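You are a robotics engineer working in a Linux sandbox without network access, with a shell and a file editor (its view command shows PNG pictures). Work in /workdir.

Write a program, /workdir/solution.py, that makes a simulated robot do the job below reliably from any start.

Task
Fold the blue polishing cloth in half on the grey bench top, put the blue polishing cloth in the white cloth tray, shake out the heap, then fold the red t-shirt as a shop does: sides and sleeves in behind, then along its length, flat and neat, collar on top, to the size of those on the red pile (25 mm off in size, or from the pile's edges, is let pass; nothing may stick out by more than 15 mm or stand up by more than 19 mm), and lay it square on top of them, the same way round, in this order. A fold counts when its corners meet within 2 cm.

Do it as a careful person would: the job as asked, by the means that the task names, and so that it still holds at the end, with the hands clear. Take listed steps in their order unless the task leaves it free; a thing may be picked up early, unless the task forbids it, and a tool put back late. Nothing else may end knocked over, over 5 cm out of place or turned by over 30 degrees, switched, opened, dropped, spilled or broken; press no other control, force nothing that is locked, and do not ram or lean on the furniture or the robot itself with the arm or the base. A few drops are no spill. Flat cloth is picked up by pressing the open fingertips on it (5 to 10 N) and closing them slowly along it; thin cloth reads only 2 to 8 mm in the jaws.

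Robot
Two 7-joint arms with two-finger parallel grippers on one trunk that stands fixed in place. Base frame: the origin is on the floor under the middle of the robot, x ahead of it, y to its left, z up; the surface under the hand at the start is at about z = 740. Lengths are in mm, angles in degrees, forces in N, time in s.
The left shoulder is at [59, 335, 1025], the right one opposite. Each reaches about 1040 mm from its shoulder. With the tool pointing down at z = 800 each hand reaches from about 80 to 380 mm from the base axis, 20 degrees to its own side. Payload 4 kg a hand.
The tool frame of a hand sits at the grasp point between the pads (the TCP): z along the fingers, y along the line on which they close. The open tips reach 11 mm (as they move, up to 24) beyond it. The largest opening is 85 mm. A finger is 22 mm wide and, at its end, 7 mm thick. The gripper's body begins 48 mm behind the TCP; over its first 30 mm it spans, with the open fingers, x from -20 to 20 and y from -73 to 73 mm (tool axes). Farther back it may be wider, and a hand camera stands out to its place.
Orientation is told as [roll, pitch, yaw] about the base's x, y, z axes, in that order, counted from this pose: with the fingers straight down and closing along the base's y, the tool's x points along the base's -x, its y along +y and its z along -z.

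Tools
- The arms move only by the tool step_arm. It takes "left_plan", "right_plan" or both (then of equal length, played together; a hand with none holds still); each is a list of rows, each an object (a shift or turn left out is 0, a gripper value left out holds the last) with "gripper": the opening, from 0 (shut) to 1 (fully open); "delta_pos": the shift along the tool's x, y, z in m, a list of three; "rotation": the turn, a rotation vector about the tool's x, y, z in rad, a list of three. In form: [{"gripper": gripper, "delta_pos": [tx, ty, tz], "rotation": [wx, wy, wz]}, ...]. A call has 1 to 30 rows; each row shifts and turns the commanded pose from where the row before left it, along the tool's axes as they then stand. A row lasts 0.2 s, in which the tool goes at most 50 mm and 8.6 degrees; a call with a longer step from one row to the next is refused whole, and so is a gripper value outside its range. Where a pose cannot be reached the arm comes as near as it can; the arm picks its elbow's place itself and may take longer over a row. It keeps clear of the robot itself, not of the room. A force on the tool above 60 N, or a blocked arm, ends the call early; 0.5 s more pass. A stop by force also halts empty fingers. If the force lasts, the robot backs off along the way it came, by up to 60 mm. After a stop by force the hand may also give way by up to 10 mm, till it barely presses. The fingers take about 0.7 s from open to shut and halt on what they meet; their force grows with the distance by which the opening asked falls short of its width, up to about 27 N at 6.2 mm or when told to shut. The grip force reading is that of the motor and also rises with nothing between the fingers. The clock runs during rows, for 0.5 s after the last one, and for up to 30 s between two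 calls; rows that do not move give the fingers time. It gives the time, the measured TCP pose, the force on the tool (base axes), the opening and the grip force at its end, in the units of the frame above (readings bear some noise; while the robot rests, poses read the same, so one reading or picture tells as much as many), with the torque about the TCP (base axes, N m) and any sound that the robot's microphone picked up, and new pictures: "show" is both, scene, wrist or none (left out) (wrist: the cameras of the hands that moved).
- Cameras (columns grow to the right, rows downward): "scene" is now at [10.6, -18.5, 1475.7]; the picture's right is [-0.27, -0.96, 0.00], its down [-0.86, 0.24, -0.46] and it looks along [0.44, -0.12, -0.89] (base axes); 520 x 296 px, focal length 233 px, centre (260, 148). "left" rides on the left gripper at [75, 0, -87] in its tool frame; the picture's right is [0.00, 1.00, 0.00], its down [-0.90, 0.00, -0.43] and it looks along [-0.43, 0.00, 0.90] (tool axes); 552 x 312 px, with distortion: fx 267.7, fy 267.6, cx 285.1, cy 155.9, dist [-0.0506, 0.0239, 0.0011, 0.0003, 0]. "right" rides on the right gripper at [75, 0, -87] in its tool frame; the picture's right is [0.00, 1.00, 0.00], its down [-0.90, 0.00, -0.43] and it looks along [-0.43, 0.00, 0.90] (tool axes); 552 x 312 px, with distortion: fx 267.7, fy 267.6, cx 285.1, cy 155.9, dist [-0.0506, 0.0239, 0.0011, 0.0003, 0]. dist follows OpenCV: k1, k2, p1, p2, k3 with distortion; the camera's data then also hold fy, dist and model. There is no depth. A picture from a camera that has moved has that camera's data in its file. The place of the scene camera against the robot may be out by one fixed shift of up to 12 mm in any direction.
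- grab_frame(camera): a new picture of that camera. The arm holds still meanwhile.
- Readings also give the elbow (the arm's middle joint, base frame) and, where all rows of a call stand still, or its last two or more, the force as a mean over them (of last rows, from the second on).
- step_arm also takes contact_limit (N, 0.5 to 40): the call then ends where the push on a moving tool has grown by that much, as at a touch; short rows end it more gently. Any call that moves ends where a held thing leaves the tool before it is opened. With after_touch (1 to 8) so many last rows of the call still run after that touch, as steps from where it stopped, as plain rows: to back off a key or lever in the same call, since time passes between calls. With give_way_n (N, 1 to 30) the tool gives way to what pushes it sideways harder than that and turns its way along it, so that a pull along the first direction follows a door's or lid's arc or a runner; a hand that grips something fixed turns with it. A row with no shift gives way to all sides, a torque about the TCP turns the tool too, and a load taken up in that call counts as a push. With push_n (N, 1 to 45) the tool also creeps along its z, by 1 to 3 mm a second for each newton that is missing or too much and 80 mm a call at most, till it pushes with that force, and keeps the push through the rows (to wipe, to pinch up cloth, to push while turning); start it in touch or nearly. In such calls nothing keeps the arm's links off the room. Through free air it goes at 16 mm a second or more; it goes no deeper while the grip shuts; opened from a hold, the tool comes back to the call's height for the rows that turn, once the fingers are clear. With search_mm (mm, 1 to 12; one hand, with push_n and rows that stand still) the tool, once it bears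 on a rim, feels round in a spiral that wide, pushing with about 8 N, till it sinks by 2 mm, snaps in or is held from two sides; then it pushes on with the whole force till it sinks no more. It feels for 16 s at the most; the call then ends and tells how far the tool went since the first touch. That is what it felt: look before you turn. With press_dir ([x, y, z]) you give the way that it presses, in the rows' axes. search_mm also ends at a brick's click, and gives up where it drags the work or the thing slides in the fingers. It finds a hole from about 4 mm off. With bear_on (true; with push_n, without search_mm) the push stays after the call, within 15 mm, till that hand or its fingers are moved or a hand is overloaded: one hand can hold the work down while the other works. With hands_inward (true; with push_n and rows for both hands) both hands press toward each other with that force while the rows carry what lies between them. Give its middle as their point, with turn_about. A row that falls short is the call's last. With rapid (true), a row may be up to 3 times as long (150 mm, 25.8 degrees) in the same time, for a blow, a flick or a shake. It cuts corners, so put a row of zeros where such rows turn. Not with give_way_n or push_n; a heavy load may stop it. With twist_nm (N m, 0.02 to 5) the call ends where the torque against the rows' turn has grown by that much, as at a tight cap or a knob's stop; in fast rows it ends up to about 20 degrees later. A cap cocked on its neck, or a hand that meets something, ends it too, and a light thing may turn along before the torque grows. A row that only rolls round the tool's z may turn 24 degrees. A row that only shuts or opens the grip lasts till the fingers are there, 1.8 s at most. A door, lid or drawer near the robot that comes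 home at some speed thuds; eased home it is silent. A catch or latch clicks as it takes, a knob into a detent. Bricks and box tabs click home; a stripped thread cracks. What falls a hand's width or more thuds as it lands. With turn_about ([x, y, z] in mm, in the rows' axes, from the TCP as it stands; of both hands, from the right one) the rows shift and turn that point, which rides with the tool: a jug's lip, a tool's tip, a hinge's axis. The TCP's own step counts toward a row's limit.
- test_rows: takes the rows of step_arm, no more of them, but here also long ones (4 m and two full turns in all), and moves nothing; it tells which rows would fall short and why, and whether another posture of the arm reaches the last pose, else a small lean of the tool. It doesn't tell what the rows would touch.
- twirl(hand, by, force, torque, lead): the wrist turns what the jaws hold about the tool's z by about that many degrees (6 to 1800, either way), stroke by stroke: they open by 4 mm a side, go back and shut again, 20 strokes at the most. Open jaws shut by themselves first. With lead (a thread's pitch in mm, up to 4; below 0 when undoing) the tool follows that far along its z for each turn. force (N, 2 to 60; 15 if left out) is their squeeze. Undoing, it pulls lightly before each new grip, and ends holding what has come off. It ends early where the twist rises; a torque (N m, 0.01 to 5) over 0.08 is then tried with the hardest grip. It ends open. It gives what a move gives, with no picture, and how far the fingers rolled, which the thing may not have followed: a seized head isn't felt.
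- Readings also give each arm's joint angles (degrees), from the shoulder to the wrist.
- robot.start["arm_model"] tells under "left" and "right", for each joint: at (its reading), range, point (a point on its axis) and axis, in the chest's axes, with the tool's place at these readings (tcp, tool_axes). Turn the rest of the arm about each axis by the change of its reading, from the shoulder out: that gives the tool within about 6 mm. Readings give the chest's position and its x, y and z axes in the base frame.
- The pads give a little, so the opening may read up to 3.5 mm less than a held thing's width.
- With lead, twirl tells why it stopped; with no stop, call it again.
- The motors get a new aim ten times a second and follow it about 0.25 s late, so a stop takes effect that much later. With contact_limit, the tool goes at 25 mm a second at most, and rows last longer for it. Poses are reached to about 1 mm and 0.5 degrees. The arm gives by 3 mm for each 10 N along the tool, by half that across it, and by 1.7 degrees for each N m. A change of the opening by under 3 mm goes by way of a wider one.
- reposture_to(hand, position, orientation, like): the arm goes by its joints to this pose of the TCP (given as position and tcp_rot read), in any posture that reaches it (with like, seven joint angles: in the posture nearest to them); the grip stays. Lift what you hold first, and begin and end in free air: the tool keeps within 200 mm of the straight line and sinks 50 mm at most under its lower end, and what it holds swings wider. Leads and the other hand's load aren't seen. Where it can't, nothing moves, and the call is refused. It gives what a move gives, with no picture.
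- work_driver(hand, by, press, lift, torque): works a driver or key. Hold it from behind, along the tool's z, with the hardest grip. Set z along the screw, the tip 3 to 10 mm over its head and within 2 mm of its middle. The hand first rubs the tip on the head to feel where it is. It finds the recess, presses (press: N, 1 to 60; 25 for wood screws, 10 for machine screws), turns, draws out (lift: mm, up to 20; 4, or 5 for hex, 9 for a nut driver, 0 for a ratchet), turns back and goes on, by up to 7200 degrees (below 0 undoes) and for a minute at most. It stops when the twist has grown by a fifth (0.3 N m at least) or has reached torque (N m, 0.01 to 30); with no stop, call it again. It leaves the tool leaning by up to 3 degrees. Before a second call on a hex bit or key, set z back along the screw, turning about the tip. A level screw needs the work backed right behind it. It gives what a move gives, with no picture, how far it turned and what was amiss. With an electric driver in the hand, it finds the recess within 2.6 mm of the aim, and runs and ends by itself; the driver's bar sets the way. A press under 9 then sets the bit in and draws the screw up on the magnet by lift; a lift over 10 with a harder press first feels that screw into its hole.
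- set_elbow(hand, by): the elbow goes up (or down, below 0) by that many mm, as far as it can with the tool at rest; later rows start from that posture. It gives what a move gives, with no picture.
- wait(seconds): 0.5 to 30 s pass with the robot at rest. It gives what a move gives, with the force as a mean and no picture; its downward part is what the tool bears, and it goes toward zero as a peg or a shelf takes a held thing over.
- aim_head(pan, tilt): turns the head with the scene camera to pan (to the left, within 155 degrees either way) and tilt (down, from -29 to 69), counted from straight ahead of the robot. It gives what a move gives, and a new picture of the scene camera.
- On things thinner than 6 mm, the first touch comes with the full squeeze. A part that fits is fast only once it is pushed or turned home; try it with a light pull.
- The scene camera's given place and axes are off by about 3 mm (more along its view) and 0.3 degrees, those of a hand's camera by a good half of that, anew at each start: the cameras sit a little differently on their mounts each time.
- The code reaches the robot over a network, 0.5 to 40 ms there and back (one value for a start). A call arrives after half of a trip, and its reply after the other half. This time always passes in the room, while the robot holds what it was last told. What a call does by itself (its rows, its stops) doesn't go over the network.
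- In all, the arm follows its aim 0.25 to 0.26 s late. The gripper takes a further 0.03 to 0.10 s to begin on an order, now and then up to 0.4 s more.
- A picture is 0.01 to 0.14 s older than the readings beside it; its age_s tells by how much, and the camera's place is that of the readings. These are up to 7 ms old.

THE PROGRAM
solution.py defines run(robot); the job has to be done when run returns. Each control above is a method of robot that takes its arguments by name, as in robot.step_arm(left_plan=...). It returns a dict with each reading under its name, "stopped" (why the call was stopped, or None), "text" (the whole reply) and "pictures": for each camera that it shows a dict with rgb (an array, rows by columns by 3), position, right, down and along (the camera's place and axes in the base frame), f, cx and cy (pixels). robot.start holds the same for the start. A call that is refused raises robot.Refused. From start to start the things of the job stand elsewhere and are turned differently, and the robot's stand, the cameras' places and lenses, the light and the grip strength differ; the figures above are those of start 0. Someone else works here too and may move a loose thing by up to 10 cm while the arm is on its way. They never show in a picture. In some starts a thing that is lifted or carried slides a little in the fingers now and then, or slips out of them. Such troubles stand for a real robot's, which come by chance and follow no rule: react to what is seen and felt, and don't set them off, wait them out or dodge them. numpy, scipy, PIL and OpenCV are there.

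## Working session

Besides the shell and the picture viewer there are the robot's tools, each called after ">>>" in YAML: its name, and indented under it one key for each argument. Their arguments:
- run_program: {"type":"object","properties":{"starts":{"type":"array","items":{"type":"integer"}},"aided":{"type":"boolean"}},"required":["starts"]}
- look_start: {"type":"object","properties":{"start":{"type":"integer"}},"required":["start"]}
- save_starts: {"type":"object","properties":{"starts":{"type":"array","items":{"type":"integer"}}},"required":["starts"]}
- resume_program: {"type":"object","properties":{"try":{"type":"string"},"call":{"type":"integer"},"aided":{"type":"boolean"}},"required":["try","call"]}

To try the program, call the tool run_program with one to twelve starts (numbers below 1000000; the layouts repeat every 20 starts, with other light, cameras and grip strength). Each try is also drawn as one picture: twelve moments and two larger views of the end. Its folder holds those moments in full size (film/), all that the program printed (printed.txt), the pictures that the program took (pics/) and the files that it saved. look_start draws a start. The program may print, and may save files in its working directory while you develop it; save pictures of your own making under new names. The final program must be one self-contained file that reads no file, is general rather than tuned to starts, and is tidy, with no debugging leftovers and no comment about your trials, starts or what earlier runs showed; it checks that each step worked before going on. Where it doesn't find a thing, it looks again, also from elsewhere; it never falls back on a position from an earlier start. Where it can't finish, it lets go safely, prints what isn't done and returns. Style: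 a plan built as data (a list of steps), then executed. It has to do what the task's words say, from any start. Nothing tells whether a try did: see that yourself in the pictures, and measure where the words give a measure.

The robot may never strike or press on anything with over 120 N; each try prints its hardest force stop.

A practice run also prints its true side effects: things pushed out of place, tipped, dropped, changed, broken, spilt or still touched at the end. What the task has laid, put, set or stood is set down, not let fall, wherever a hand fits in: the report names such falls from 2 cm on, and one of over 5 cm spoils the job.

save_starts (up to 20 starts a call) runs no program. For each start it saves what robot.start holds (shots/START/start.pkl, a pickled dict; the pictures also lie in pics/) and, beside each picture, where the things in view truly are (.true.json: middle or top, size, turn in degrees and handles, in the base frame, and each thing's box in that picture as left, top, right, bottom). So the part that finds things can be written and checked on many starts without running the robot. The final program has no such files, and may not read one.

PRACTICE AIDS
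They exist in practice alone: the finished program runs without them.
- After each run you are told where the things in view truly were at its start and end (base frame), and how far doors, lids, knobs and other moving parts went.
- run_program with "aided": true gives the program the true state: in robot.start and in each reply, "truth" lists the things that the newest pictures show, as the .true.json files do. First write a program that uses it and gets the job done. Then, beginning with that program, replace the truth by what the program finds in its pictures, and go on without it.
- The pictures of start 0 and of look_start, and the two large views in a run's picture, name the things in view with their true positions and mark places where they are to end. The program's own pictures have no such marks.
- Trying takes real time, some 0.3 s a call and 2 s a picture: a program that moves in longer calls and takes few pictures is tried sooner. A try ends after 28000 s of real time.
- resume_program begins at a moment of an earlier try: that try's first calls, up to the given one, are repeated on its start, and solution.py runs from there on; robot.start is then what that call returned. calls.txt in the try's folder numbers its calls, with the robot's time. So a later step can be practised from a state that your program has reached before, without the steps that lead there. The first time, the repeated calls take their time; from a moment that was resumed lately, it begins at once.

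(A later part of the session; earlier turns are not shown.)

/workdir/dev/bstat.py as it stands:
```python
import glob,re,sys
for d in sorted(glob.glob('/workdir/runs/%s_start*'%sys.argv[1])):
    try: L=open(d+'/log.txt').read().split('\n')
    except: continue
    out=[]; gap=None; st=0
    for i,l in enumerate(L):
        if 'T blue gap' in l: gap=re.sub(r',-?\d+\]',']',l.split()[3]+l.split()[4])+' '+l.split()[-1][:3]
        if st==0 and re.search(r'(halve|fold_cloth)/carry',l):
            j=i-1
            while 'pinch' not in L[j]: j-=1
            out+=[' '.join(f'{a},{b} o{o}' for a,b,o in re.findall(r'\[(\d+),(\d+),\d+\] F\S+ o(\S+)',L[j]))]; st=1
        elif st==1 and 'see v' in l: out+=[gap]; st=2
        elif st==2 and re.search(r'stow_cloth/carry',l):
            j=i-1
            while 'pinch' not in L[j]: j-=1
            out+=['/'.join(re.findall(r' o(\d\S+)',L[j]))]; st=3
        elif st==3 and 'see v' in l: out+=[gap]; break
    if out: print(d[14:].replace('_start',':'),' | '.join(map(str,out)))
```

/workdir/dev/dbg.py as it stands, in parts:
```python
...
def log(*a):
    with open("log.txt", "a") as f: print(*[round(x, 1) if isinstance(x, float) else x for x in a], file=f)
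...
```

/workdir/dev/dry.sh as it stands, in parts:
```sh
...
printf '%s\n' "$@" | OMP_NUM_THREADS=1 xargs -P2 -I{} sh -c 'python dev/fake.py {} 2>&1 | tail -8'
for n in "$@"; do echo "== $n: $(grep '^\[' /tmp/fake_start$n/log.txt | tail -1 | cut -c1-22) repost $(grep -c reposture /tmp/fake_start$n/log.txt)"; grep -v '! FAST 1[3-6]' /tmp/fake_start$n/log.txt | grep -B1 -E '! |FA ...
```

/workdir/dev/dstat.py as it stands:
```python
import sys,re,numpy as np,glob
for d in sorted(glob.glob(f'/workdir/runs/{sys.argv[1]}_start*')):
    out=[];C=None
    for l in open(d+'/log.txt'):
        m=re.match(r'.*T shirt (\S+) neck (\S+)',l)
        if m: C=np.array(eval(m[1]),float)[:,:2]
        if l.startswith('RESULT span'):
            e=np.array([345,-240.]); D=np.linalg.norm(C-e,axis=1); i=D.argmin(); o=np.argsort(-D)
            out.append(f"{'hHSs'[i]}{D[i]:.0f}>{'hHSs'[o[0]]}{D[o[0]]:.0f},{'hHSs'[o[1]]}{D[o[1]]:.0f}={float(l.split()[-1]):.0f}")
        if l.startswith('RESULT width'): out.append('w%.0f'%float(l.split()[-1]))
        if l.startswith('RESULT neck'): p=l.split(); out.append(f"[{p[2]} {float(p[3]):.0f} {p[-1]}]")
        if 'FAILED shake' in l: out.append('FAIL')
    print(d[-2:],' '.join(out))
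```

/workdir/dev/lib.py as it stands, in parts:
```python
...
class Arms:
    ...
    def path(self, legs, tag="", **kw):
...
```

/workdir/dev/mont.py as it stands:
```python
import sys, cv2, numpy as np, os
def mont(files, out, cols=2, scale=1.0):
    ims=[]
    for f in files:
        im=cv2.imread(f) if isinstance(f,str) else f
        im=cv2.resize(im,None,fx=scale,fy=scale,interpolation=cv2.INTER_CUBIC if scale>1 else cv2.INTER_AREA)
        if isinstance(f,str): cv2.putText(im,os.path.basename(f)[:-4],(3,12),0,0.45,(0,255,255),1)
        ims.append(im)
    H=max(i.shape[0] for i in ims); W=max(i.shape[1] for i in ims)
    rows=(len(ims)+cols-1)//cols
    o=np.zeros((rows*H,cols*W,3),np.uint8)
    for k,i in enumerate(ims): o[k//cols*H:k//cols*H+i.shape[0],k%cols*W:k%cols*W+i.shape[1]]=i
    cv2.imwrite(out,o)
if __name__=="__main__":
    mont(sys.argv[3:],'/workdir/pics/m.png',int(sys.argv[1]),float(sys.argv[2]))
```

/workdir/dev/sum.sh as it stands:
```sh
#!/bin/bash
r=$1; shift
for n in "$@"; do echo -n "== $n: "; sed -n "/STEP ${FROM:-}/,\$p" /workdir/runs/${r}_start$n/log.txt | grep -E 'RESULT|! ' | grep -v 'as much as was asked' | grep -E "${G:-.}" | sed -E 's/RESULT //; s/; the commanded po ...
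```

>>> run_program:
  starts: [108,109,110,111,112,113,114,115,116,117,118,119]
  aided: true

```text
start 108: the program ran to its end; ended at 675 s after 281 calls; force stops 0; side effects: none; picture: runs/020_start108/film.png
truly, at the start (base frame, mm): blue polishing cloth middle [722.0, 288.0, 741.0], its own corners [[594.0, 419.0, 742.0], [589.0, 170.0, 741.0], [842.0, 163.0, 741.0], [846.0, 412.0, 741.0]], 100% lying open; grey bench top top [598.0, -165.0, 740.0], turned -90.0 degrees; white cloth tray top [349.0, 229.0, 744.0], turned -94.0 degrees; red t-shirt middle [478.0, -153.0, 794.0], its own corners (two of the hem, then the upper outer ends) [[560.0, -192.0, 742.0], [535.0, -175.0, 742.0], [566.0, -105.0, 766.0], [555.0, -112.0, 741.0]], the middle of its top edge [448.0, -144.0, 827.0], 10% lying open; white cloth tray middle [349.0, 229.0, 752.0], turned -94.0 degrees
truly, at the end (base frame, mm): blue polishing cloth middle [346.0, 250.0, 747.0], its own corners [[414.0, 369.0, 745.0], [397.0, 120.0, 745.0], [394.0, 214.0, 748.0], [407.0, 369.0, 747.0]], 51% lying open; grey bench top top [598.0, -165.0, 740.0], turned -90.0 degrees; white cloth tray top [348.0, 231.0, 744.0], turned -93.0 degrees; red t-shirt middle [390.0, -575.0, 799.0], its own corners (two of the hem, then the upper outer ends) [[527.0, -523.0, 791.0], [525.0, -647.0, 798.0], [478.0, -551.0, 804.0], [458.0, -566.0, 794.0]], the middle of its top edge [560.0, -585.0, 789.0], 28% lying open; white cloth tray middle [348.0, 231.0, 752.0], turned -93.0 degrees
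Could not slide the tray back to its place: the right hand holds nothing.
Could not slide the tray back to its place: the blue cloth does not lie folded in the tray.
Could not slide the tray back to its place: the blue cloth does not lie folded in the tray.
Not done: put the blue cloth in the tray

start 109: the program ran to its end; ended at 681 s after 274 calls; force stops 0; side effects: none; picture: runs/020_start109/film.png
truly, at the start (base frame, mm): blue polishing cloth middle [722.0, 288.0, 741.0], its own corners [[594.0, 419.0, 742.0], [589.0, 169.0, 741.0], [842.0, 162.0, 741.0], [846.0, 412.0, 741.0]], 100% lying open; grey bench top top [598.0, -165.0, 740.0], turned -90.0 degrees; white cloth tray top [411.0, 205.0, 744.0], turned -113.0 degrees; red t-shirt middle [462.0, -133.0, 784.0], its own corners (two of the hem, then the upper outer ends) [[368.0, -140.0, 743.0], [472.0, -114.0, 742.0], [381.0, -258.0, 752.0], [393.0, -73.0, 741.0]], the middle of its top edge [571.0, -164.0, 744.0], 12% lying open; white cloth tray middle [411.0, 205.0, 752.0], turned -113.0 degrees
truly, at the end (base frame, mm): blue polishing cloth middle [411.0, 209.0, 746.0], its own corners [[517.0, 303.0, 745.0], [418.0, 73.0, 745.0], [417.0, 74.0, 747.0], [511.0, 304.0, 747.0]], 54% lying open; grey bench top top [598.0, -165.0, 740.0], turned -90.0 degrees; white cloth tray top [411.0, 207.0, 744.0], turned -113.0 degrees; red t-shirt middle [481.0, -550.0, 799.0], its own corners (two of the hem, then the upper outer ends) [[643.0, -524.0, 794.0], [612.0, -632.0, 795.0], [582.0, -555.0, 803.0], [550.0, -537.0, 792.0]], the middle of its top edge [651.0, -584.0, 789.0], 29% lying open; white cloth tray middle [411.0, 207.0, 752.0], turned -113.0 degrees
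The job is done.

start 110: the program ran to its end; ended at 1584 s after 786 calls; force stops 0; side effects: none; picture: runs/020_start110/film.png
truly, at the start (base frame, mm): blue polishing cloth middle [722.0, 288.0, 741.0], its own corners [[594.0, 419.0, 742.0], [589.0, 169.0, 741.0], [842.0, 162.0, 741.0], [846.0, 412.0, 741.0]], 100% lying open; white cloth tray top [400.0, 196.0, 744.0], turned -70.0 degrees; red t-shirt middle [462.0, -157.0, 794.0], its own corners (two of the hem, then the upper outer ends) [[380.0, -118.0, 742.0], [405.0, -136.0, 742.0], [374.0, -205.0, 766.0], [385.0, -198.0, 741.0]], the middle of its top edge [492.0, -167.0, 827.0], 10% lying open; white cloth tray middle [400.0, 196.0, 752.0], turned -70.0 degrees
truly, at the end (base frame, mm): blue polishing cloth middle [768.0, 356.0, 762.0], its own corners [[811.0, 285.0, 741.0], [822.0, 323.0, 748.0], [754.0, 364.0, 741.0], [705.0, 381.0, 741.0]], 21% lying open; grey bench top top [598.0, -165.0, 740.0], turned -90.0 degrees; white cloth tray top [400.0, 196.0, 744.0], turned -70.0 degrees; red t-shirt middle [462.0, -157.0, 794.0], its own corners (two of the hem, then the upper outer ends) [[380.0, -118.0, 742.0], [405.0, -136.0, 742.0], [374.0, -205.0, 766.0], [385.0, -198.0, 741.0]], the middle of its top edge [492.0, -167.0, 827.0], 10% lying open
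Could not fold the blue cloth in half: the left hand holds nothing.
Could not fold the blue cloth in half: the robot stopped (stopped in row 24 (left hand): the held thing left the tool; the commanded pose is now the measured one).
Could not fold the blue cloth in half: the blue cloth does not come to lie folded.
Could not fold the blue cloth in half: the blue cloth does not come to lie folded.
Could not fold the blue cloth in half: the blue cloth does not come to lie folded.
Could not fold the blue cloth in half: the robot stopped (stopped in row 4 (left hand): the held thing left the tool; the commanded pose is now the measured one).
Not done: fold the blue cloth in half; put the blue cloth in the tray; slide the tray aside to make room; shake out the heap; lay the t-shirt flat and face up; fold its sides and sleeves in behind; see that it is as wide as the pile; fold it along its length and lay it on the pile; pat it flat and see that it lies neat and square

start 111: the program ran to its end; ended at 975 s after 404 calls; force stops 0; side effects: sl tee is still touched; picture: runs/020_start111/film.png
truly, at the start (base frame, mm): blue polishing cloth middle [722.0, 288.0, 741.0], its own corners [[594.0, 419.0, 742.0], [589.0, 169.0, 741.0], [842.0, 162.0, 741.0], [846.0, 412.0, 741.0]], 100% lying open; white cloth tray top [369.0, 262.0, 744.0], turned -89.0 degrees; red t-shirt middle [462.0, -133.0, 784.0], its own corners (two of the hem, then the upper outer ends) [[368.0, -140.0, 743.0], [472.0, -114.0, 742.0], [381.0, -258.0, 752.0], [393.0, -73.0, 741.0]], the middle of its top edge [571.0, -164.0, 744.0], 12% lying open; white cloth tray middle [369.0, 262.0, 752.0], turned -89.0 degrees
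truly, at the end (base frame, mm): blue polishing cloth middle [367.0, 270.0, 746.0], its own corners [[422.0, 401.0, 745.0], [432.0, 152.0, 745.0], [431.0, 151.0, 747.0], [417.0, 399.0, 747.0]], 53% lying open; grey bench top top [598.0, -165.0, 740.0], turned -90.0 degrees; white cloth tray top [372.0, 266.0, 744.0], turned -89.0 degrees; red t-shirt middle [269.0, 77.0, 755.0], its own corners (two of the hem, then the upper outer ends) [[208.0, 43.0, 752.0], [416.0, -316.0, 754.0], [229.0, 167.0, 757.0], [243.0, 325.0, 741.0]], the middle of its top edge [189.0, 291.0, 724.0], 27% lying open; white cloth tray middle [372.0, 266.0, 752.0], turned -89.0 degrees
Could not lay the t-shirt flat and face up: the t-shirt does not come to lie face up.
Could not shake out the heap: it takes too long.
Not done: shake out the heap; lay the t-shirt flat and face up; fold its sides and sleeves in behind; see that it is as wide as the pile; fold it along its length and lay it on the pile; pat it flat and see that it lies neat and square

start 112: the program ran to its end; ended at 1015 s after 428 calls; force stops 0; side effects: none; picture: runs/020_start112/film.png
truly, at the start (base frame, mm): blue polishing cloth middle [722.0, 288.0, 741.0], its own corners [[594.0, 419.0, 742.0], [589.0, 169.0, 741.0], [842.0, 162.0, 741.0], [846.0, 412.0, 741.0]], 100% lying open; grey bench top top [598.0, -165.0, 740.0], turned -90.0 degrees; white cloth tray top [390.0, 195.0, 744.0], turned -98.0 degrees; red t-shirt middle [462.0, -133.0, 784.0], its own corners (two of the hem, then the upper outer ends) [[368.0, -140.0, 743.0], [472.0, -114.0, 742.0], [381.0, -258.0, 752.0], [393.0, -73.0, 741.0]], the middle of its top edge [571.0, -164.0, 744.0], 12% lying open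; white cloth tray middle [390.0, 195.0, 752.0], turned -98.0 degrees
truly, at the end (base frame, mm): blue polishing cloth middle [387.0, 200.0, 746.0], its own corners [[465.0, 319.0, 745.0], [429.0, 72.0, 745.0], [427.0, 71.0, 747.0], [459.0, 317.0, 747.0]], 53% lying open; grey bench top top [598.0, -165.0, 740.0], turned -90.0 degrees; white cloth tray top [390.0, 199.0, 744.0], turned -98.0 degrees; red t-shirt middle [424.0, -525.0, 799.0], its own corners (two of the hem, then the upper outer ends) [[543.0, -452.0, 796.0], [553.0, -595.0, 798.0], [523.0, -526.0, 797.0], [498.0, -505.0, 792.0]], the middle of its top edge [604.0, -516.0, 789.0], 30% lying open; white cloth tray middle [390.0, 199.0, 752.0], turned -98.0 degrees
Could not lay the t-shirt flat and face up: the t-shirt does not come to lie face up.
Could not lay the t-shirt flat and face up: the t-shirt does not come to lie face up.
The job is done.

start 113: the program ran to its end; ended at 978 s after 432 calls; force stops 0; side effects: none; picture: runs/020_start113/film.png
truly, at the start (base frame, mm): blue polishing cloth middle [722.0, 288.0, 741.0], its own corners [[594.0, 419.0, 742.0], [589.0, 170.0, 741.0], [842.0, 162.0, 741.0], [846.0, 412.0, 741.0]], 100% lying open; grey bench top top [598.0, -165.0, 740.0], turned -90.0 degrees; white cloth tray top [483.0, 169.0, 744.0], turned -91.0 degrees; red t-shirt middle [462.0, -133.0, 784.0], its own corners (two of the hem, then the upper outer ends) [[368.0, -140.0, 743.0], [472.0, -114.0, 742.0], [381.0, -258.0, 752.0], [393.0, -73.0, 741.0]], the middle of its top edge [571.0, -164.0, 744.0], 12% lying open; white cloth tray middle [483.0, 169.0, 752.0], turned -91.0 degrees
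truly, at the end (base frame, mm): blue polishing cloth middle [476.0, 167.0, 747.0], its own corners [[546.0, 293.0, 745.0], [523.0, 44.0, 745.0], [519.0, 37.0, 747.0], [541.0, 285.0, 747.0]], 54% lying open; grey bench top top [598.0, -165.0, 740.0], turned -90.0 degrees; white cloth tray top [483.0, 168.0, 744.0], turned -91.0 degrees; red t-shirt middle [452.0, -74.0, 757.0], its own corners (two of the hem, then the upper outer ends) [[744.0, -141.0, 750.0], [351.0, -111.0, 741.0], [206.0, 8.0, 761.0], [514.0, -42.0, 759.0]], the middle of its top edge [372.0, 78.0, 744.0], 34% lying open; white cloth tray middle [483.0, 168.0, 752.0], turned -91.0 degrees
Could not lay the t-shirt flat and face up: the t-shirt does not come to lie face up.
Could not shake out the heap: the robot stopped (stopped in row 20 (left hand): the held thing left the tool; the commanded pose is now the measured one).
Could not lay the t-shirt flat and face up: the t-shirt does not come to lie face up.
Not done: lay the t-shirt flat and face up; fold its sides and sleeves in behind; see that it is as wide as the pile; fold it along its length and lay it on the pile; pat it flat and see that it lies neat and square

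start 114: the program ran to its end; ended at 1037 s after 437 calls; force stops 0; side effects: none; picture: runs/020_start114/film.png
truly, at the start (base frame, mm): blue polishing cloth middle [722.0, 288.0, 741.0], its own corners [[594.0, 419.0, 742.0], [589.0, 169.0, 741.0], [842.0, 162.0, 741.0], [846.0, 412.0, 741.0]], 100% lying open; grey bench top top [598.0, -165.0, 740.0], turned -90.0 degrees; white cloth tray top [472.0, 288.0, 744.0], turned -88.0 degrees; red t-shirt middle [478.0, -178.0, 784.0], its own corners (two of the hem, then the upper outer ends) [[572.0, -170.0, 743.0], [468.0, -196.0, 742.0], [559.0, -53.0, 752.0], [547.0, -237.0, 741.0]], the middle of its top edge [369.0, -146.0, 744.0], 12% lying open; white cloth tray middle [472.0, 288.0, 752.0], turned -88.0 degrees
truly, at the end (base frame, mm): blue polishing cloth middle [472.0, 289.0, 746.0], its own corners [[529.0, 418.0, 745.0], [534.0, 168.0, 745.0], [534.0, 168.0, 747.0], [525.0, 416.0, 747.0]], 53% lying open; grey bench top top [598.0, -165.0, 740.0], turned -90.0 degrees; white cloth tray top [472.0, 288.0, 744.0], turned -88.0 degrees; red t-shirt middle [351.0, 135.0, 756.0], its own corners (two of the hem, then the upper outer ends) [[384.0, -231.0, 744.0], [514.0, 84.0, 744.0], [362.0, 428.0, 757.0], [373.0, 89.0, 768.0]], the middle of its top edge [310.0, 380.0, 742.0], 35% lying open; white cloth tray middle [472.0, 288.0, 752.0], turned -88.0 degrees
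Could not pat it flat and see that it lies neat and square: the t-shirt does not lie neat and square on the pile.
Could not shake out the heap: it takes too long.
Not done: shake out the heap; lay the t-shirt flat and face up; fold its sides and sleeves in behind; see that it is as wide as the pile; fold it along its length and lay it on the pile; pat it flat and see that it lies neat and square

start 115: the program ran to its end; ended at 930 s after 402 calls; force stops 0; side effects: sl tee is still touched; picture: runs/020_start115/film.png
truly, at the start (base frame, mm): blue polishing cloth middle [722.0, 288.0, 741.0], its own corners [[594.0, 419.0, 742.0], [589.0, 170.0, 741.0], [842.0, 163.0, 741.0], [846.0, 412.0, 741.0]], 100% lying open; grey bench top top [598.0, -165.0, 740.0], turned -90.0 degrees; white cloth tray top [368.0, 244.0, 744.0], turned -98.0 degrees; red t-shirt middle [462.0, -132.0, 784.0], its own corners (two of the hem, then the upper outer ends) [[368.0, -140.0, 743.0], [472.0, -114.0, 742.0], [381.0, -258.0, 752.0], [393.0, -73.0, 741.0]], the middle of its top edge [571.0, -164.0, 744.0], 12% lying open; white cloth tray middle [368.0, 244.0, 752.0], turned -98.0 degrees
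truly, at the end (base frame, mm): blue polishing cloth middle [374.0, 244.0, 746.0], its own corners [[454.0, 362.0, 745.0], [415.0, 115.0, 745.0], [415.0, 115.0, 747.0], [446.0, 362.0, 747.0]], 54% lying open; grey bench top top [598.0, -165.0, 740.0], turned -90.0 degrees; white cloth tray top [370.0, 243.0, 744.0], turned -98.0 degrees; red t-shirt middle [295.0, 1.0, 756.0], its own corners (two of the hem, then the upper outer ends) [[253.0, 323.0, 742.0], [206.0, 258.0, 780.0], [483.0, -153.0, 751.0], [202.0, 31.0, 744.0]], the middle of its top edge [375.0, -251.0, 742.0], 24% lying open; white cloth tray middle [370.0, 243.0, 752.0], turned -98.0 degrees
Could not lay the t-shirt flat and face up: the t-shirt does not come to lie flat.
Could not shake out the heap: it takes too long.
Not done: shake out the heap; lay the t-shirt flat and face up; fold its sides and sleeves in behind; see that it is as wide as the pile; fold it along its length and lay it on the pile; pat it flat and see that it lies neat and square

start 116: the program ran to its end; ended at 956 s after 387 calls; force stops 0; side effects: none; picture: runs/020_start116/film.png
truly, at the start (base frame, mm): blue polishing cloth middle [722.0, 288.0, 741.0], its own corners [[594.0, 419.0, 742.0], [589.0, 169.0, 741.0], [842.0, 162.0, 741.0], [846.0, 412.0, 741.0]], 100% lying open; grey bench top top [598.0, -165.0, 740.0], turned -90.0 degrees; white cloth tray top [451.0, 261.0, 744.0], turned -88.0 degrees; red t-shirt middle [462.0, -157.0, 794.0], its own corners (two of the hem, then the upper outer ends) [[380.0, -118.0, 742.0], [405.0, -136.0, 742.0], [374.0, -205.0, 766.0], [385.0, -198.0, 741.0]], the middle of its top edge [492.0, -167.0, 827.0], 10% lying open; white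 cloth tray middle [451.0, 261.0, 752.0], turned -88.0 degrees
truly, at the end (base frame, mm): blue polishing cloth middle [449.0, 260.0, 746.0], its own corners [[507.0, 389.0, 745.0], [511.0, 139.0, 745.0], [511.0, 140.0, 747.0], [501.0, 389.0, 747.0]], 53% lying open; grey bench top top [598.0, -165.0, 740.0], turned -90.0 degrees; white cloth tray top [453.0, 261.0, 744.0], turned -88.0 degrees; red t-shirt middle [340.0, 68.0, 758.0], its own corners (two of the hem, then the upper outer ends) [[343.0, 421.0, 763.0], [345.0, 215.0, 762.0], [425.0, -200.0, 741.0], [360.0, 115.0, 772.0]], the middle of its top edge [395.0, -173.0, 753.0], 25% lying open; white cloth tray middle [453.0, 261.0, 752.0], turned -88.0 degrees
Could not shake out the heap: it takes too long.
Not done: shake out the heap; lay the t-shirt flat and face up; fold its sides and sleeves in behind; see that it is as wide as the pile; fold it along its length and lay it on the pile; pat it flat and see that it lies neat and square

start 117: the program ran to its end; ended at 1837 s after 890 calls; force stops 0; side effects: none; picture: runs/020_start117/film.png
truly, at the start (base frame, mm): blue polishing cloth middle [722.0, 288.0, 741.0], its own corners [[594.0, 419.0, 742.0], [589.0, 169.0, 741.0], [842.0, 162.0, 741.0], [846.0, 412.0, 741.0]], 100% lying open; grey bench top top [598.0, -165.0, 740.0], turned -90.0 degrees; white cloth tray top [415.0, 282.0, 744.0], turned -109.0 degrees; red t-shirt middle [462.0, -157.0, 794.0], its own corners (two of the hem, then the upper outer ends) [[380.0, -118.0, 742.0], [405.0, -136.0, 742.0], [374.0, -205.0, 766.0], [385.0, -198.0, 741.0]], the middle of its top edge [492.0, -167.0, 827.0], 10% lying open; white cloth tray middle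 [415.0, 282.0, 752.0], turned -109.0 degrees
truly, at the end (base frame, mm): blue polishing cloth middle [779.0, 124.0, 751.0], its own corners [[662.0, 179.0, 750.0], [781.0, 231.0, 741.0], [795.0, 175.0, 753.0], [770.0, -26.0, 748.0]], 58% lying open; grey bench top top [598.0, -165.0, 740.0], turned -90.0 degrees; white cloth tray top [415.0, 282.0, 744.0], turned -109.0 degrees; red t-shirt middle [462.0, -157.0, 794.0], its own corners (two of the hem, then the upper outer ends) [[380.0, -118.0, 742.0], [405.0, -136.0, 742.0], [374.0, -205.0, 766.0], [385.0, -198.0, 741.0]], the middle of its top edge [492.0, -167.0, 827.0], 10% lying open
Could not fold the blue cloth in half: the robot stopped (stopped in row 4 (right hand): the held thing left the tool; the commanded pose is now the measured one).
Could not fold the blue cloth in half: the left hand holds nothing.
Could not fold the blue cloth in half: the right hand holds nothing.
Could not fold the blue cloth in half: the blue cloth does not come to lie folded.
Could not fold the blue cloth in half: the left hand holds nothing.
Could not fold the blue cloth in half: the blue cloth does not come to lie folded.
Not done: fold the blue cloth in half; put the blue cloth in the tray; slide the tray aside to make room; shake out the heap; lay the t-shirt flat and face up; fold its sides and sleeves in behind; see that it is as wide as the pile; fold it along its length and lay it on the pile; pat it flat and see that it lies neat and square

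start 118: the program ran to its end; ended at 1150 s after 467 calls; force stops 0; side effects: none; picture: runs/020_start118/film.png
truly, at the start (base frame, mm): blue polishing cloth middle [722.0, 288.0, 741.0], its own corners [[594.0, 419.0, 742.0], [589.0, 170.0, 741.0], [842.0, 163.0, 741.0], [846.0, 412.0, 741.0]], 100% lying open; grey bench top top [598.0, -165.0, 740.0], turned -90.0 degrees; white cloth tray top [364.0, 271.0, 744.0], turned -84.0 degrees; red t-shirt middle [478.0, -153.0, 794.0], its own corners (two of the hem, then the upper outer ends) [[560.0, -192.0, 742.0], [535.0, -175.0, 742.0], [566.0, -105.0, 766.0], [555.0, -112.0, 741.0]], the middle of its top edge [448.0, -144.0, 827.0], 10% lying open; white cloth tray middle [364.0, 271.0, 752.0], turned -84.0 degrees
truly, at the end (base frame, mm): blue polishing cloth middle [364.0, 276.0, 746.0], its own corners [[419.0, 407.0, 745.0], [429.0, 158.0, 745.0], [427.0, 156.0, 747.0], [412.0, 404.0, 747.0]], 53% lying open; grey bench top top [598.0, -165.0, 740.0], turned -90.0 degrees; white cloth tray top [365.0, 277.0, 744.0], turned -84.0 degrees; red t-shirt middle [412.0, -531.0, 798.0], its own corners (two of the hem, then the upper outer ends) [[519.0, -424.0, 790.0], [563.0, -583.0, 794.0], [513.0, -521.0, 799.0], [484.0, -492.0, 794.0]], the middle of its top edge [587.0, -516.0, 789.0], 29% lying open; white cloth tray middle [365.0, 277.0, 752.0], turned -84.0 degrees
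Could not put the blue cloth in the tray: the left hand holds nothing.
Could not lay the t-shirt flat and face up: the t-shirt does not come to lie face up.
Could not lay the t-shirt flat and face up: the t-shirt does not come to lie face up.
The job is done.

start 119: the program ran to its end; ended at 765 s after 297 calls; force stops 0; side effects: none; picture: runs/020_start119/film.png
truly, at the start (base frame, mm): blue polishing cloth middle [722.0, 288.0, 741.0], its own corners [[594.0, 419.0, 742.0], [589.0, 169.0, 741.0], [842.0, 162.0, 741.0], [846.0, 412.0, 741.0]], 100% lying open; white cloth tray top [463.0, 231.0, 744.0], turned -92.0 degrees; red t-shirt middle [462.0, -133.0, 784.0], its own corners (two of the hem, then the upper outer ends) [[368.0, -140.0, 743.0], [472.0, -114.0, 742.0], [381.0, -258.0, 752.0], [393.0, -73.0, 741.0]], the middle of its top edge [571.0, -164.0, 744.0], 12% lying open; white cloth tray middle [463.0, 231.0, 752.0], turned -92.0 degrees
truly, at the end (base frame, mm): blue polishing cloth middle [462.0, 229.0, 746.0], its own corners [[528.0, 354.0, 745.0], [517.0, 104.0, 745.0], [516.0, 105.0, 747.0], [522.0, 353.0, 747.0]], 53% lying open; grey bench top top [598.0, -165.0, 740.0], turned -90.0 degrees; white cloth tray top [464.0, 230.0, 744.0], turned -92.0 degrees; red t-shirt middle [484.0, -538.0, 797.0], its own corners (two of the hem, then the upper outer ends) [[607.0, -408.0, 794.0], [623.0, -522.0, 795.0], [563.0, -486.0, 803.0], [547.0, -487.0, 792.0]], the middle of its top edge [658.0, -513.0, 789.0], 29% lying open; white cloth tray middle [464.0, 230.0, 752.0], turned -92.0 degrees; folded red t-shirt middle [497.0, -528.0, 777.0], turned -73.0 degrees
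The job is done.
```

```bash
cd /workdir; sed -i 's/e=np.array(\[345,-240.\])/e=np.array([325,-275.])/' dev/dstat.py; python dev/dstat.py 020; G='turned|flat |FAILED' W=70 dev/sum.sh 020 108 109 111 112 113 114 115 116 118 119
```

```text
08 h78>S636,H343=661 S73>h726,H503=760 w789 [2.3 -43 up]
09 S17>h691,s614=713 h19>S520,s506=689 s317>H648,h589=692 S24>h744,s661=764 w759 [3.9 -41 up]
10 
11 S17>s628,h578=667 s15>H636,S617=681 H36>s597,S514=659 S193>h690,H622=699 h6>S663,s385=697 w732 [3.3 44 down] h41>S614,s325=645 S5>s660,h611=674 s14>H646,S577=675 H179>s405,h335=492 s168>h557,H556=662 w670 [4.6 -50 down] s107>H686,h521=697 H30>s542,S482=679 s243>h650,H582=670 S22>h635,s481=668 h7>S541,s518=693 w690 [6.8 -62 down] H19>s685,S521=707 FAIL
12 S15>s617,h559=665 s20>H659,S658=726 w751 [2.1 -42 down] s77>H656,S641=676 S15>s605,h556=675 h108>S628,H433=662 h133>S598,s591=651 s59>S566,H555=656 w691 [3.2 -36 down] s30>S682,H542=706 S10>h719,s544=753 w783 [2.9 -38 up]
13 S17>s574,h546=673 h102>S637,H335=678 S28>s554,h544=659 s81>h566,H528=632 H122>s591,S571=654 w649 [5.6 -38 down] h101>s595,S459=670 S283>h655,H600=703 h50>S687,s476=736 w775 [4.6 44 down] S115>h662,H574=703 h20>S559,s496=666 S102>h594,H464=649 S172>h646,H536=690 FAIL S170>h713,H541=737 w739 [6.9 50 down] h13>S708,s548=718 S18>h711,s598=740 w791 [2.7 -44 down]
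14 S2>s650,h555=663 h119>S554,s428=624 S140>h615,H590=654 s27>H700,S573=691 H20>s584,S551=692 w678 [6.9 -66 down] H7>s699,S533=720 w763 [3.3 36 up] H53>S576,s548=698 s226>H715,h633=695 H21>s671,S516=677 S69>s618,h612=652 h78>S574,s388=641 w670 [6.5 29 down] FAIL
15 S16>s636,h544=668 s23>H658,S610=702 H55>s567,S419=634 S305>h666,H625=678 h31>S667,s456=715 w729 [5.9 44 down] S130>h627,H562=679 h53>S651,s562=674 S216>H614,h593=651 H97>s460,S421=611 s245>h549,H536=667 w669 [5.3 -76 down] S15>s670,h619=673 s18>H675,S568=694 H43>s648,S489=669 h52>S554,s433=631 S156>h701,H547=706 w698 [3.1 -57 up] h23>S679,s516=699 S155>h650,H588=659 FAIL
16 S38>h638,s461=670 h16>S552,H354=686 S94>h569,H551=644 H60>s653,S416=676 s13>S655,H600=687 w690 [6.8 2 up] S16>h706,s625=720 w752 [6.1 -48 up] s118>H574,h571=653 H39>s654,S526=685 s7>S638,H546=679 S218>H594,h575=655 H44>s599,S504=698 w707 [5.7 54 up] s143>H611,h543=682 H35>s594,S361=678 s177>H564,h473=648 h188>S453,H399=507 S118>h605,s497=681 w704 [6.1 -29 down] FAIL
17 
18 h69>S661,H445=687 S3>s618,h516=663 s43>H626,S626=682 H66>s594,h409=656 s20>H732,S559=750 w758 [2.3 -42 down] s27>H711,S583=724 w738 [5.0 -46 down] s37>H652,S615=726 w726 [3.1 -46 down] S13>h720,s620=736 w783 [3.6 -47 up]
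19 S23>s607,H508=658 s44>H671,S591=718 H19>S491,s488=683 S21>h702,s671=727 w794 [3.2 -46 up]
== 108: flat 2.2 -94 up hem -671 44 460 area 309;FAILED return_tray the right hand holds nothing;FAILED check_stowed the blue cloth does not lie folded in the tray;FAILED check_stowed the blue cloth does not lie folded in the tray;
== 109: flat 3.6 -94 up hem -669 33 476 area 301;
== 111: turned 6.7 88 True 177;FAILED turn_face_up the t-shirt does not come to lie face up;FAILED shake_out it takes too long;
== 112: turned 6.6 93 True 187;FAILED turn_face_up the t-shirt does not come to lie face up;turned 6.2 85 True 184;FAILED turn_face_up the t-shirt does not come to lie face up;flat 2.0 -89 up hem -658 56 459 area 301;
== 113: turned 6.2 87 True 175;FAILED turn_face_up the t-shirt does not come to lie face up;FAILED shake_out the robot stopped (stopped in row 20 (left hand): the;turned 3.3 87 False 188;FAILED turn_face_up the t-shirt does not come to lie face up;
== 114: flat 2.4 -95 up hem -667 -8.3 472 area 304;FAILED check_square the t-shirt does not lie neat and square on the pi;FAILED shake_out it takes too long;
== 115: flat 5.0 -103 up hem -623 -60 458 area 271;FAILED lay_flat the t-shirt does not come to lie flat;FAILED shake_out it takes too long;
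== 116: FAILED shake_out it takes too long;
== 118: FAILED stow_cloth the left hand holds nothing;turned 6.7 93 True 187;FAILED turn_face_up the t-shirt does not come to lie face up;turned 5.8 92 True 185;FAILED turn_face_up the t-shirt does not come to lie face up;flat 2.3 -95 up hem -669 25 466 area 308;
== 119: flat 2.5 -94 up hem -675 29 457 area 304;
```

```bash
cd /workdir; cat > dev/uv.sh <<'E'
#!/bin/bash
# views before and after each turn-over: uv.sh run scale cols starts...
r=$1; s=$2; c=$3; shift 3; cd /workdir
a=$(for n in "$@"; do awk -v r=$r -v n=$n '/see v[0-9]*_shirt/{u=v; v=substr($2,1,4)} /RESULT turned/{print r":"n":"u, r":"n":"v}' runs/${r}_start$n/log.txt; done)
cd dev; python tv.py $s $c $a
E
chmod +x dev/uv.sh; H0=50 dev/uv.sh 020 0.65 6 111 112 113 118 114 119 109 108
```

```text
(no output)
```

View /workdir/pics/m.png

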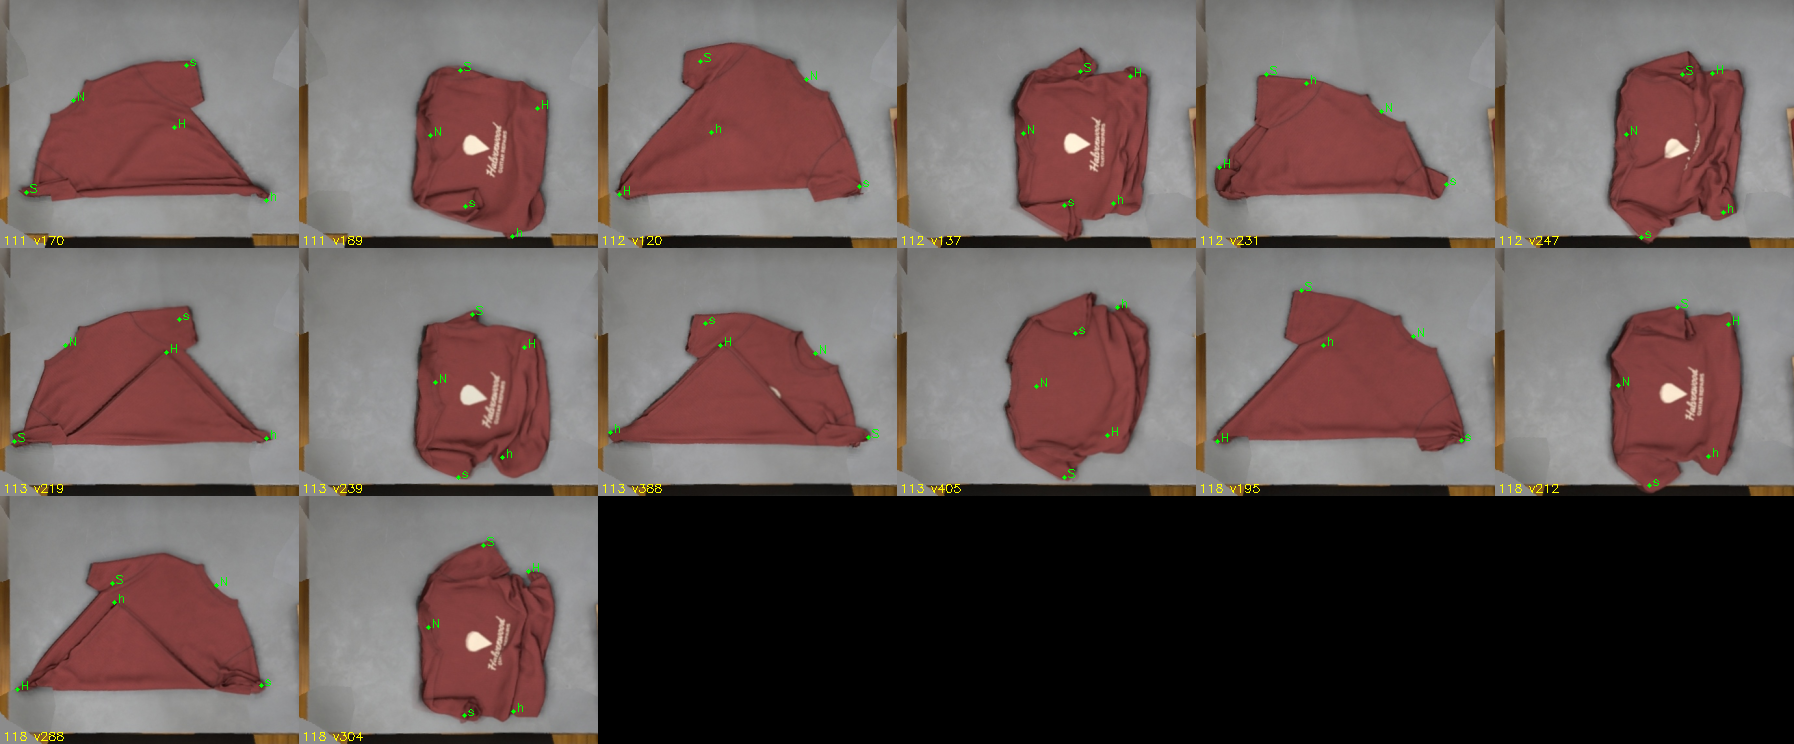

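```bash
cd /workdir; for n in 110 117; do echo == $n; sed -n '/STEP true_up/,$p' runs/020_start$n/log.txt | grep -v 'T shirt\|begin\|T white' | head -24 | sed 's/ j\[[^]]*\]//g; s/ [0-9]*s t=/ /' | cut -c1-150; done; python dev/bstat.py 020
```

```text
== 110
STEP true_up_camera 15
   see v018_cloth [720,286,742] -2.0 249 249
   see v021_cloth [723,292,742] -1.9 249 249
RESULT camera -1.5 2.7 721.6 288.8 99.8
STEP fold_cloth 21
   see v023_cloth [722,288,742] -2.1 249 249
RESULT cloth True 99.5
[29 66.5] halve/pinch 4 | l [722,393,778] F[-0.5,-0.5,0.1] o33.4 | r [715,177,780] F[0.3,-0.3,0.0] o32.6
[30 67.6] halve/pinch 3 | l [722,394,765] F[-0.2,-1.2,3.7] o33.4 | r [716,177,766] F[-0.9,-0.6,-0.1] o32.6
[31 68.3] pinch/press 1 | l [722,394,765] F[-1.8,-0.2,5.8] o33.6 | r [717,177,765] F[-0.6,-1.0,3.9] o32.6
[32 69.1] pinch/press 1 | l [722,394,765] F[-1.1,-0.6,7.6] o33.6 | r [717,177,765] F[-1.3,0.1,4.9] o32.6
[33 69.8] pinch/press 1 | l [722,394,765] F[-0.7,-0.5,8.0] o33.6 | r [718,177,765] F[-1.8,-0.1,7.2] o33.2
[34 71.9] pinch/stroke 7 | l [723,394,766] F[0.0,-0.8,7.7] o2.3 | r [719,176,766] F[1.2,-0.1,7.4] o1.9
   T blue gap [-218,4,1] [-220,3,0] c [723,288,742] top 755.0
[35 77.5] halve/carry 25 | l [720,273,766] F[-0.4,0.0,0.3] o2.3 | r [722,55,767] F[-0.4,-0.3,-0.4] o1.9
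   T blue gap [4,8,-2] [-5,8,-2] c [784,169,744] top 759.0
[36 79.9] halve/release 9 | l [707,273,934] F[0.1,-0.1,-0.2] o23.8 | r [710,56,935] F[-0.3,-0.1,-0.4] o24.1
   see v038_cloth [783,168,742] -0.0 123 251
RESULT cloth False 48.8
[41 96.0] lay_by_tip/pinch 4 | l [742,56,778] F[-0.5,-0.2,-0.7] o43.8
[42 97.1] lay_by_tip/pinch 3 | l [741,54,765] F[0.8,0.7,2.7] o43.9
[43 97.8] pinch/press 1 | l [741,54,765] F[-1.0,1.2,7.9] o43.9
[44 100.3] pinch/stroke 9 | l [742,54,767] F[0.2,0.8,6.3] o3.4
   T blue gap [5,9,-2] [-14,8,-1] c [774,151,743] top 766.0
== 117
STEP true_up_camera 13
   see v016_cloth [721,287,742] -2.2 248 248
   see v019_cloth [722,288,742] -2.1 248 248
RESULT camera -0.9 0.4 721.5 287.7 99.7
STEP fold_cloth 19
   see v021_cloth [722,288,742] -2.1 248 248
RESULT cloth True 98.5
[25 56.2] halve/pinch 4 | l [722,393,778] F[-0.3,-0.6,0.7] o32.9 | r [716,178,781] F[0.3,-0.5,-0.2] o32.8
[26 57.3] halve/pinch 3 | l [720,393,765] F[-0.8,-0.5,3.3] o32.9 | r [716,178,765] F[0.1,-0.8,0.4] o32.8
[27 58.0] pinch/press 1 | l [720,393,765] F[-1.3,0.2,5.5] o32.9 | r [716,178,765] F[-0.8,-0.6,4.2] o32.8
[28 58.8] pinch/press 1 | l [721,393,765] F[-0.5,1.6,8.6] o32.9 | r [717,178,765] F[-0.9,0.3,6.6] o32.8
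[29 60.9] pinch/stroke 7 | l [722,392,766] F[-1.0,0.5,9.6] o2.5 | r [717,178,766] F[1.3,-0.2,5.4] o2.4
   T blue gap [-211,6,1] [-222,4,0] c [722,289,741] top 756.0
[30 66.6] halve/carry 25 | l [719,271,766] F[0.6,-0.8,0.6] o2.3 | r [721,55,768] F[-1.2,1.8,0.3] o2.4
   T blue gap [-11,10,-1] [-1,9,-2] c [782,167,744] top 766.0
[31 70.0] halve/release 10 | l [707,271,934] F[0.2,-0.1,-0.4] o24.4 | r [710,56,935] F[-0.3,-0.2,-0.2] o23.8
   T blue gap [-11,11,-1] [-2,9,-2] c [779,169,744] top 773.0
   see v033_cloth [785,169,742] 1.3 121 251
RESULT cloth False 48.1
[36 85.7] lay_by_tip/pinch 4 | l [738,52,776] F[0.9,0.5,-0.1] o44.0
[37 86.6] lay_by_tip/pinch 2 | l [737,52,766] F[1.1,0.4,-0.1] o44.0
[38 87.3] pinch/press 1 | l [737,51,765] F[-0.7,-0.1,4.6] o44.3
[39 88.0] pinch/press 1 | l [738,51,764] F[-0.9,1.6,6.2] o44.3
[40 90.5] pinch/stroke 9 | l [739,52,767] F[1.8,0.4,7.2] o3.4
020:108 722,393 o2.7 718,176 o2.0 | [3,2][1,1] 762 | 1.7/1.6 | [8,1][2,0] 763
020:109 722,393 o2.2 714,176 o2.1 | [4,1][2,0] 760 | 1.9/2.2 | [6,1][2,0] 761
020:110 723,394 o2.3 719,176 o1.9 | [4,8][-5,8] 759
020:111 723,392 o2.4 720,176 o2.0 | [2,2][1,2] 761 | 2.4/1.8 | [6,3][1,0] 764
020:112 722,392 o2.5 720,177 o2.1 | [3,2][1,2] 761 | 1.8/2.0 | [4,4][3,2] 763
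020:113 722,391 o2.3 717,177 o2.0 | [3,8][3,7] 760 | 2.3/7.8 | [4,9][3,7] 766
020:114 722,393 o2.5 716,176 o1.8 | [4,0][-2,0] 763 | 2.4/2.4 | [4,2][0,1] 764
020:115 722,392 o2.4 718,177 o2.0 | [6,-1][3,-1] 756 | 2.1/2.1 | [6,2][1,-1] 760
020:116 724,392 o2.4 717,178 o1.9 | [5,-2][-4,-2] 762 | 2.2/2.2 | [7,0][-1,-2] 763
020:117 722,392 o2.5 717,178 o2.4 | [-11,11][-2,9] 773
020:118 721,390 o2.1 716,176 o2.2 | [-21,8][2,9] 767 | 4.9/2.2 | [6,2][3,2] 760
020:119 725,394 o2.1 718,176 o1.7 | [5,0][-1,-1] 756 | 2.1/1.9 | [7,1][1,-1] 764
```

```bash
cd /workdir; sed -n '/STEP park_tray/,/STEP shake_out/p;/STEP return_tray/,$p' runs/020_start108/log.txt | grep -v 'T shirt\|begin' | head -40 | sed 's/ j\[[^]]*\]//g; s/ [0-9]*s t=/ /' | cut -c1-150; for n in 109 112 118 119; do  sed -n '/STEP park_tray/,/STEP shake_out/p' runs/020_start$n/log.txt | grep -E 'T white|see' | tail -2; sed -n '/STEP return_tray/,$p' runs/020_start$n/log.txt | grep -E 'T white|see' | head -1; done
```

```text
STEP park_tray 62
   see v066_tray [487,220,744] 90.8 320 200
[69 126.5] park_tray/slide_tray 4 | r [480,63,800] F[-0.2,0.1,0.0] o31.6
[70 128.0] park_tray/slide_tray 5 | r [479,63,775] F[0.1,0.0,0.3] o31.6
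[71 129.8] slide_tray/carry 3 | r [480,64,776] F[0.8,-0.1,-0.2] o3.0
   T blue gap [7,1,-2] [2,0,-2] c [486,223,746] top 759.0
   T white cloth tray [490,222,752] -90.0 [320.0, 200.0, 25.0]
[72 136.4] slide_tray/carry 30 | r [863,-644,776] F[-1.4,1.4,5.0] o3.0
   T blue gap [7,1,-2] [2,0,-2] c [870,-484,746] top 759.0
   T white cloth tray [874,-485,752] -90.0 [320.0, 200.0, 25.0]
[73 137.5] slide_tray/carry 3 | r [863,-728,776] F[-1.1,1.8,6.7] o2.7
   T blue gap [8,1,-2] [2,0,-2] c [869,-569,746] top 759.0
   T white cloth tray [874,-570,752] -90.0 [320.0, 200.0, 25.0]
[74 140.9] slide_tray/release 9 | r [861,-728,931] F[0.4,0.2,0.9] o26.1
   T folded red t-shirt [411,-577,777] -90.0 [286.0, 372.0, 20.0]
   see v076_tray [872,-569,744] 89.9 320 200
STEP shake_out 76
STEP return_tray 228
   see v230_tray [877,-569,744] 94.5 320 200
   plan cost parts 0.2 70.2 gap 242.1 31 32 shelf (-238, 0) (-35, 1)
   plan cost 70.5
[233 574.5] return_tray/slide_tray 5 | r [878,-729,817] F[0.1,0.2,-0.7] o31.8 
    ! right short: row 5 (row 5: joint 4 at its end ; short by 17.0 mm and 2.0 degrees)
[234 576.1] return_tray/slide_tray 9 | r [876,-725,799] F[-0.2,-0.1,-0.3] o31.8 
    ! right short: row 5 (row 5: joint 4 at its end ; short by 5.0 mm and 1.0 degrees)
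[235 577.0] slide_tray/carry 3 | r [876,-725,791] F[-0.9,0.4,0.5] o10.2 
    ! right short: row 2 (row 2: joint 4 at its end ; short by 8.0 mm and 1.0 degrees)
[236 584.3] slide_tray/carry 30 | r [646,49,774] F[0.5,-0.2,0.2] o0.3
   T blue gap [6,3,-2] [37,-87,-3] c [754,-51,747] top 770.0
   T white cloth tray [762,-67,752] -73.0 [320.0, 200.0, 25.0]
[237 585.9] slide_tray/carry 5 | r [478,63,775] F[1.2,1.2,1.8] o0.3
   T blue gap [6,4,-2] [58,-74,-3] c [619,0,747] top 770.0
   T white cloth tray [632,-13,752] -58.0 [320.0, 200.0, 25.0]
RESULT FAILED return_tray the right hand holds nothing
STEP let_go 237
[238 588.4] attempt/let_go 3 | l [504,466,1177] F[1.1,-0.4,0.3] o50.4 | r [478,64,776] F[0.6,-0.1,0.8] o50.5
   T blue gap [5,5,-2] [58,-74,-3] c [594,12,747] top 770.0
   T white cloth tray [607,-2,752] -58.0 [320.0, 200.0, 25.0]
[239 589.9] attempt/let_go 4 | l [503,467,1178] F[-0.1,-0.1,-0.9] o50.4 | r [476,63,941] F[-0.2,-0.8,0.1] o50.7
STEP return_tray 239
   T white cloth tray [870,-571,752] -90.0 [320.0, 200.0, 25.0]
   see v071_tray [866,-573,744] 94.8 320 200
   see v252_tray [871,-572,744] 89.9 320 200
   T white cloth tray [876,-570,752] -90.0 [320.0, 200.0, 25.0]
   see v072_tray [876,-568,744] 89.6 320 200
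   see v406_tray [876,-568,744] 89.2 320 200
   T white cloth tray [868,-571,752] -90.0 [320.0, 200.0, 25.0]
   see v102_tray [870,-571,744] 89.8 320 200
   see v444_tray [870,-573,744] 89.8 320 200
   T white cloth tray [873,-567,752] -90.0 [320.0, 200.0, 25.0]
   see v082_tray [871,-569,744] 90.3 320 200
   see v275_tray [871,-569,744] 92.2 320 200
```

```bash
cd /workdir; ls runs/020_start108/pics | tail -30 | tr '\n' ' '; python - <<'E'
import cv2,sys,glob; sys.path.insert(0,'dev')
from mont import mont
ims=[cv2.resize(cv2.imread(f'runs/020_start{n}/v{v}_tray.jpg')[0:200,430:690],None,fx=2,fy=2,interpolation=cv2.INTER_CUBIC) for n,v in ((108,'230'),(108,'076'),(109,'071'),(119,'275'))]
ims+=[cv2.resize(cv2.imread(f'runs/020_start{n}/v{v}_cloth.jpg')[70:170,120:250],None,fx=4,fy=4,interpolation=cv2.INTER_CUBIC) for n,v in ((110,'038'),(117,'033'))]
mont(ims,'pics/m.png',3)
E
```

```text
264_right.json 264_right.png 267_left.json 267_left.png 270_right.json 270_right.png 282_right.json 282_right.png 284_left.json 284_left.png 285_right.json 285_right.png 286_scene.json 286_scene.png 288_right.json 288_right.png 298_right.json 298_right.png 300_right.json 300_right.png 308_right.json 308_right.png 310_left.json 310_left.png 314_right.json 314_right.png 318_left.json 318_left.png 322_right.json 322_right.png 
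```

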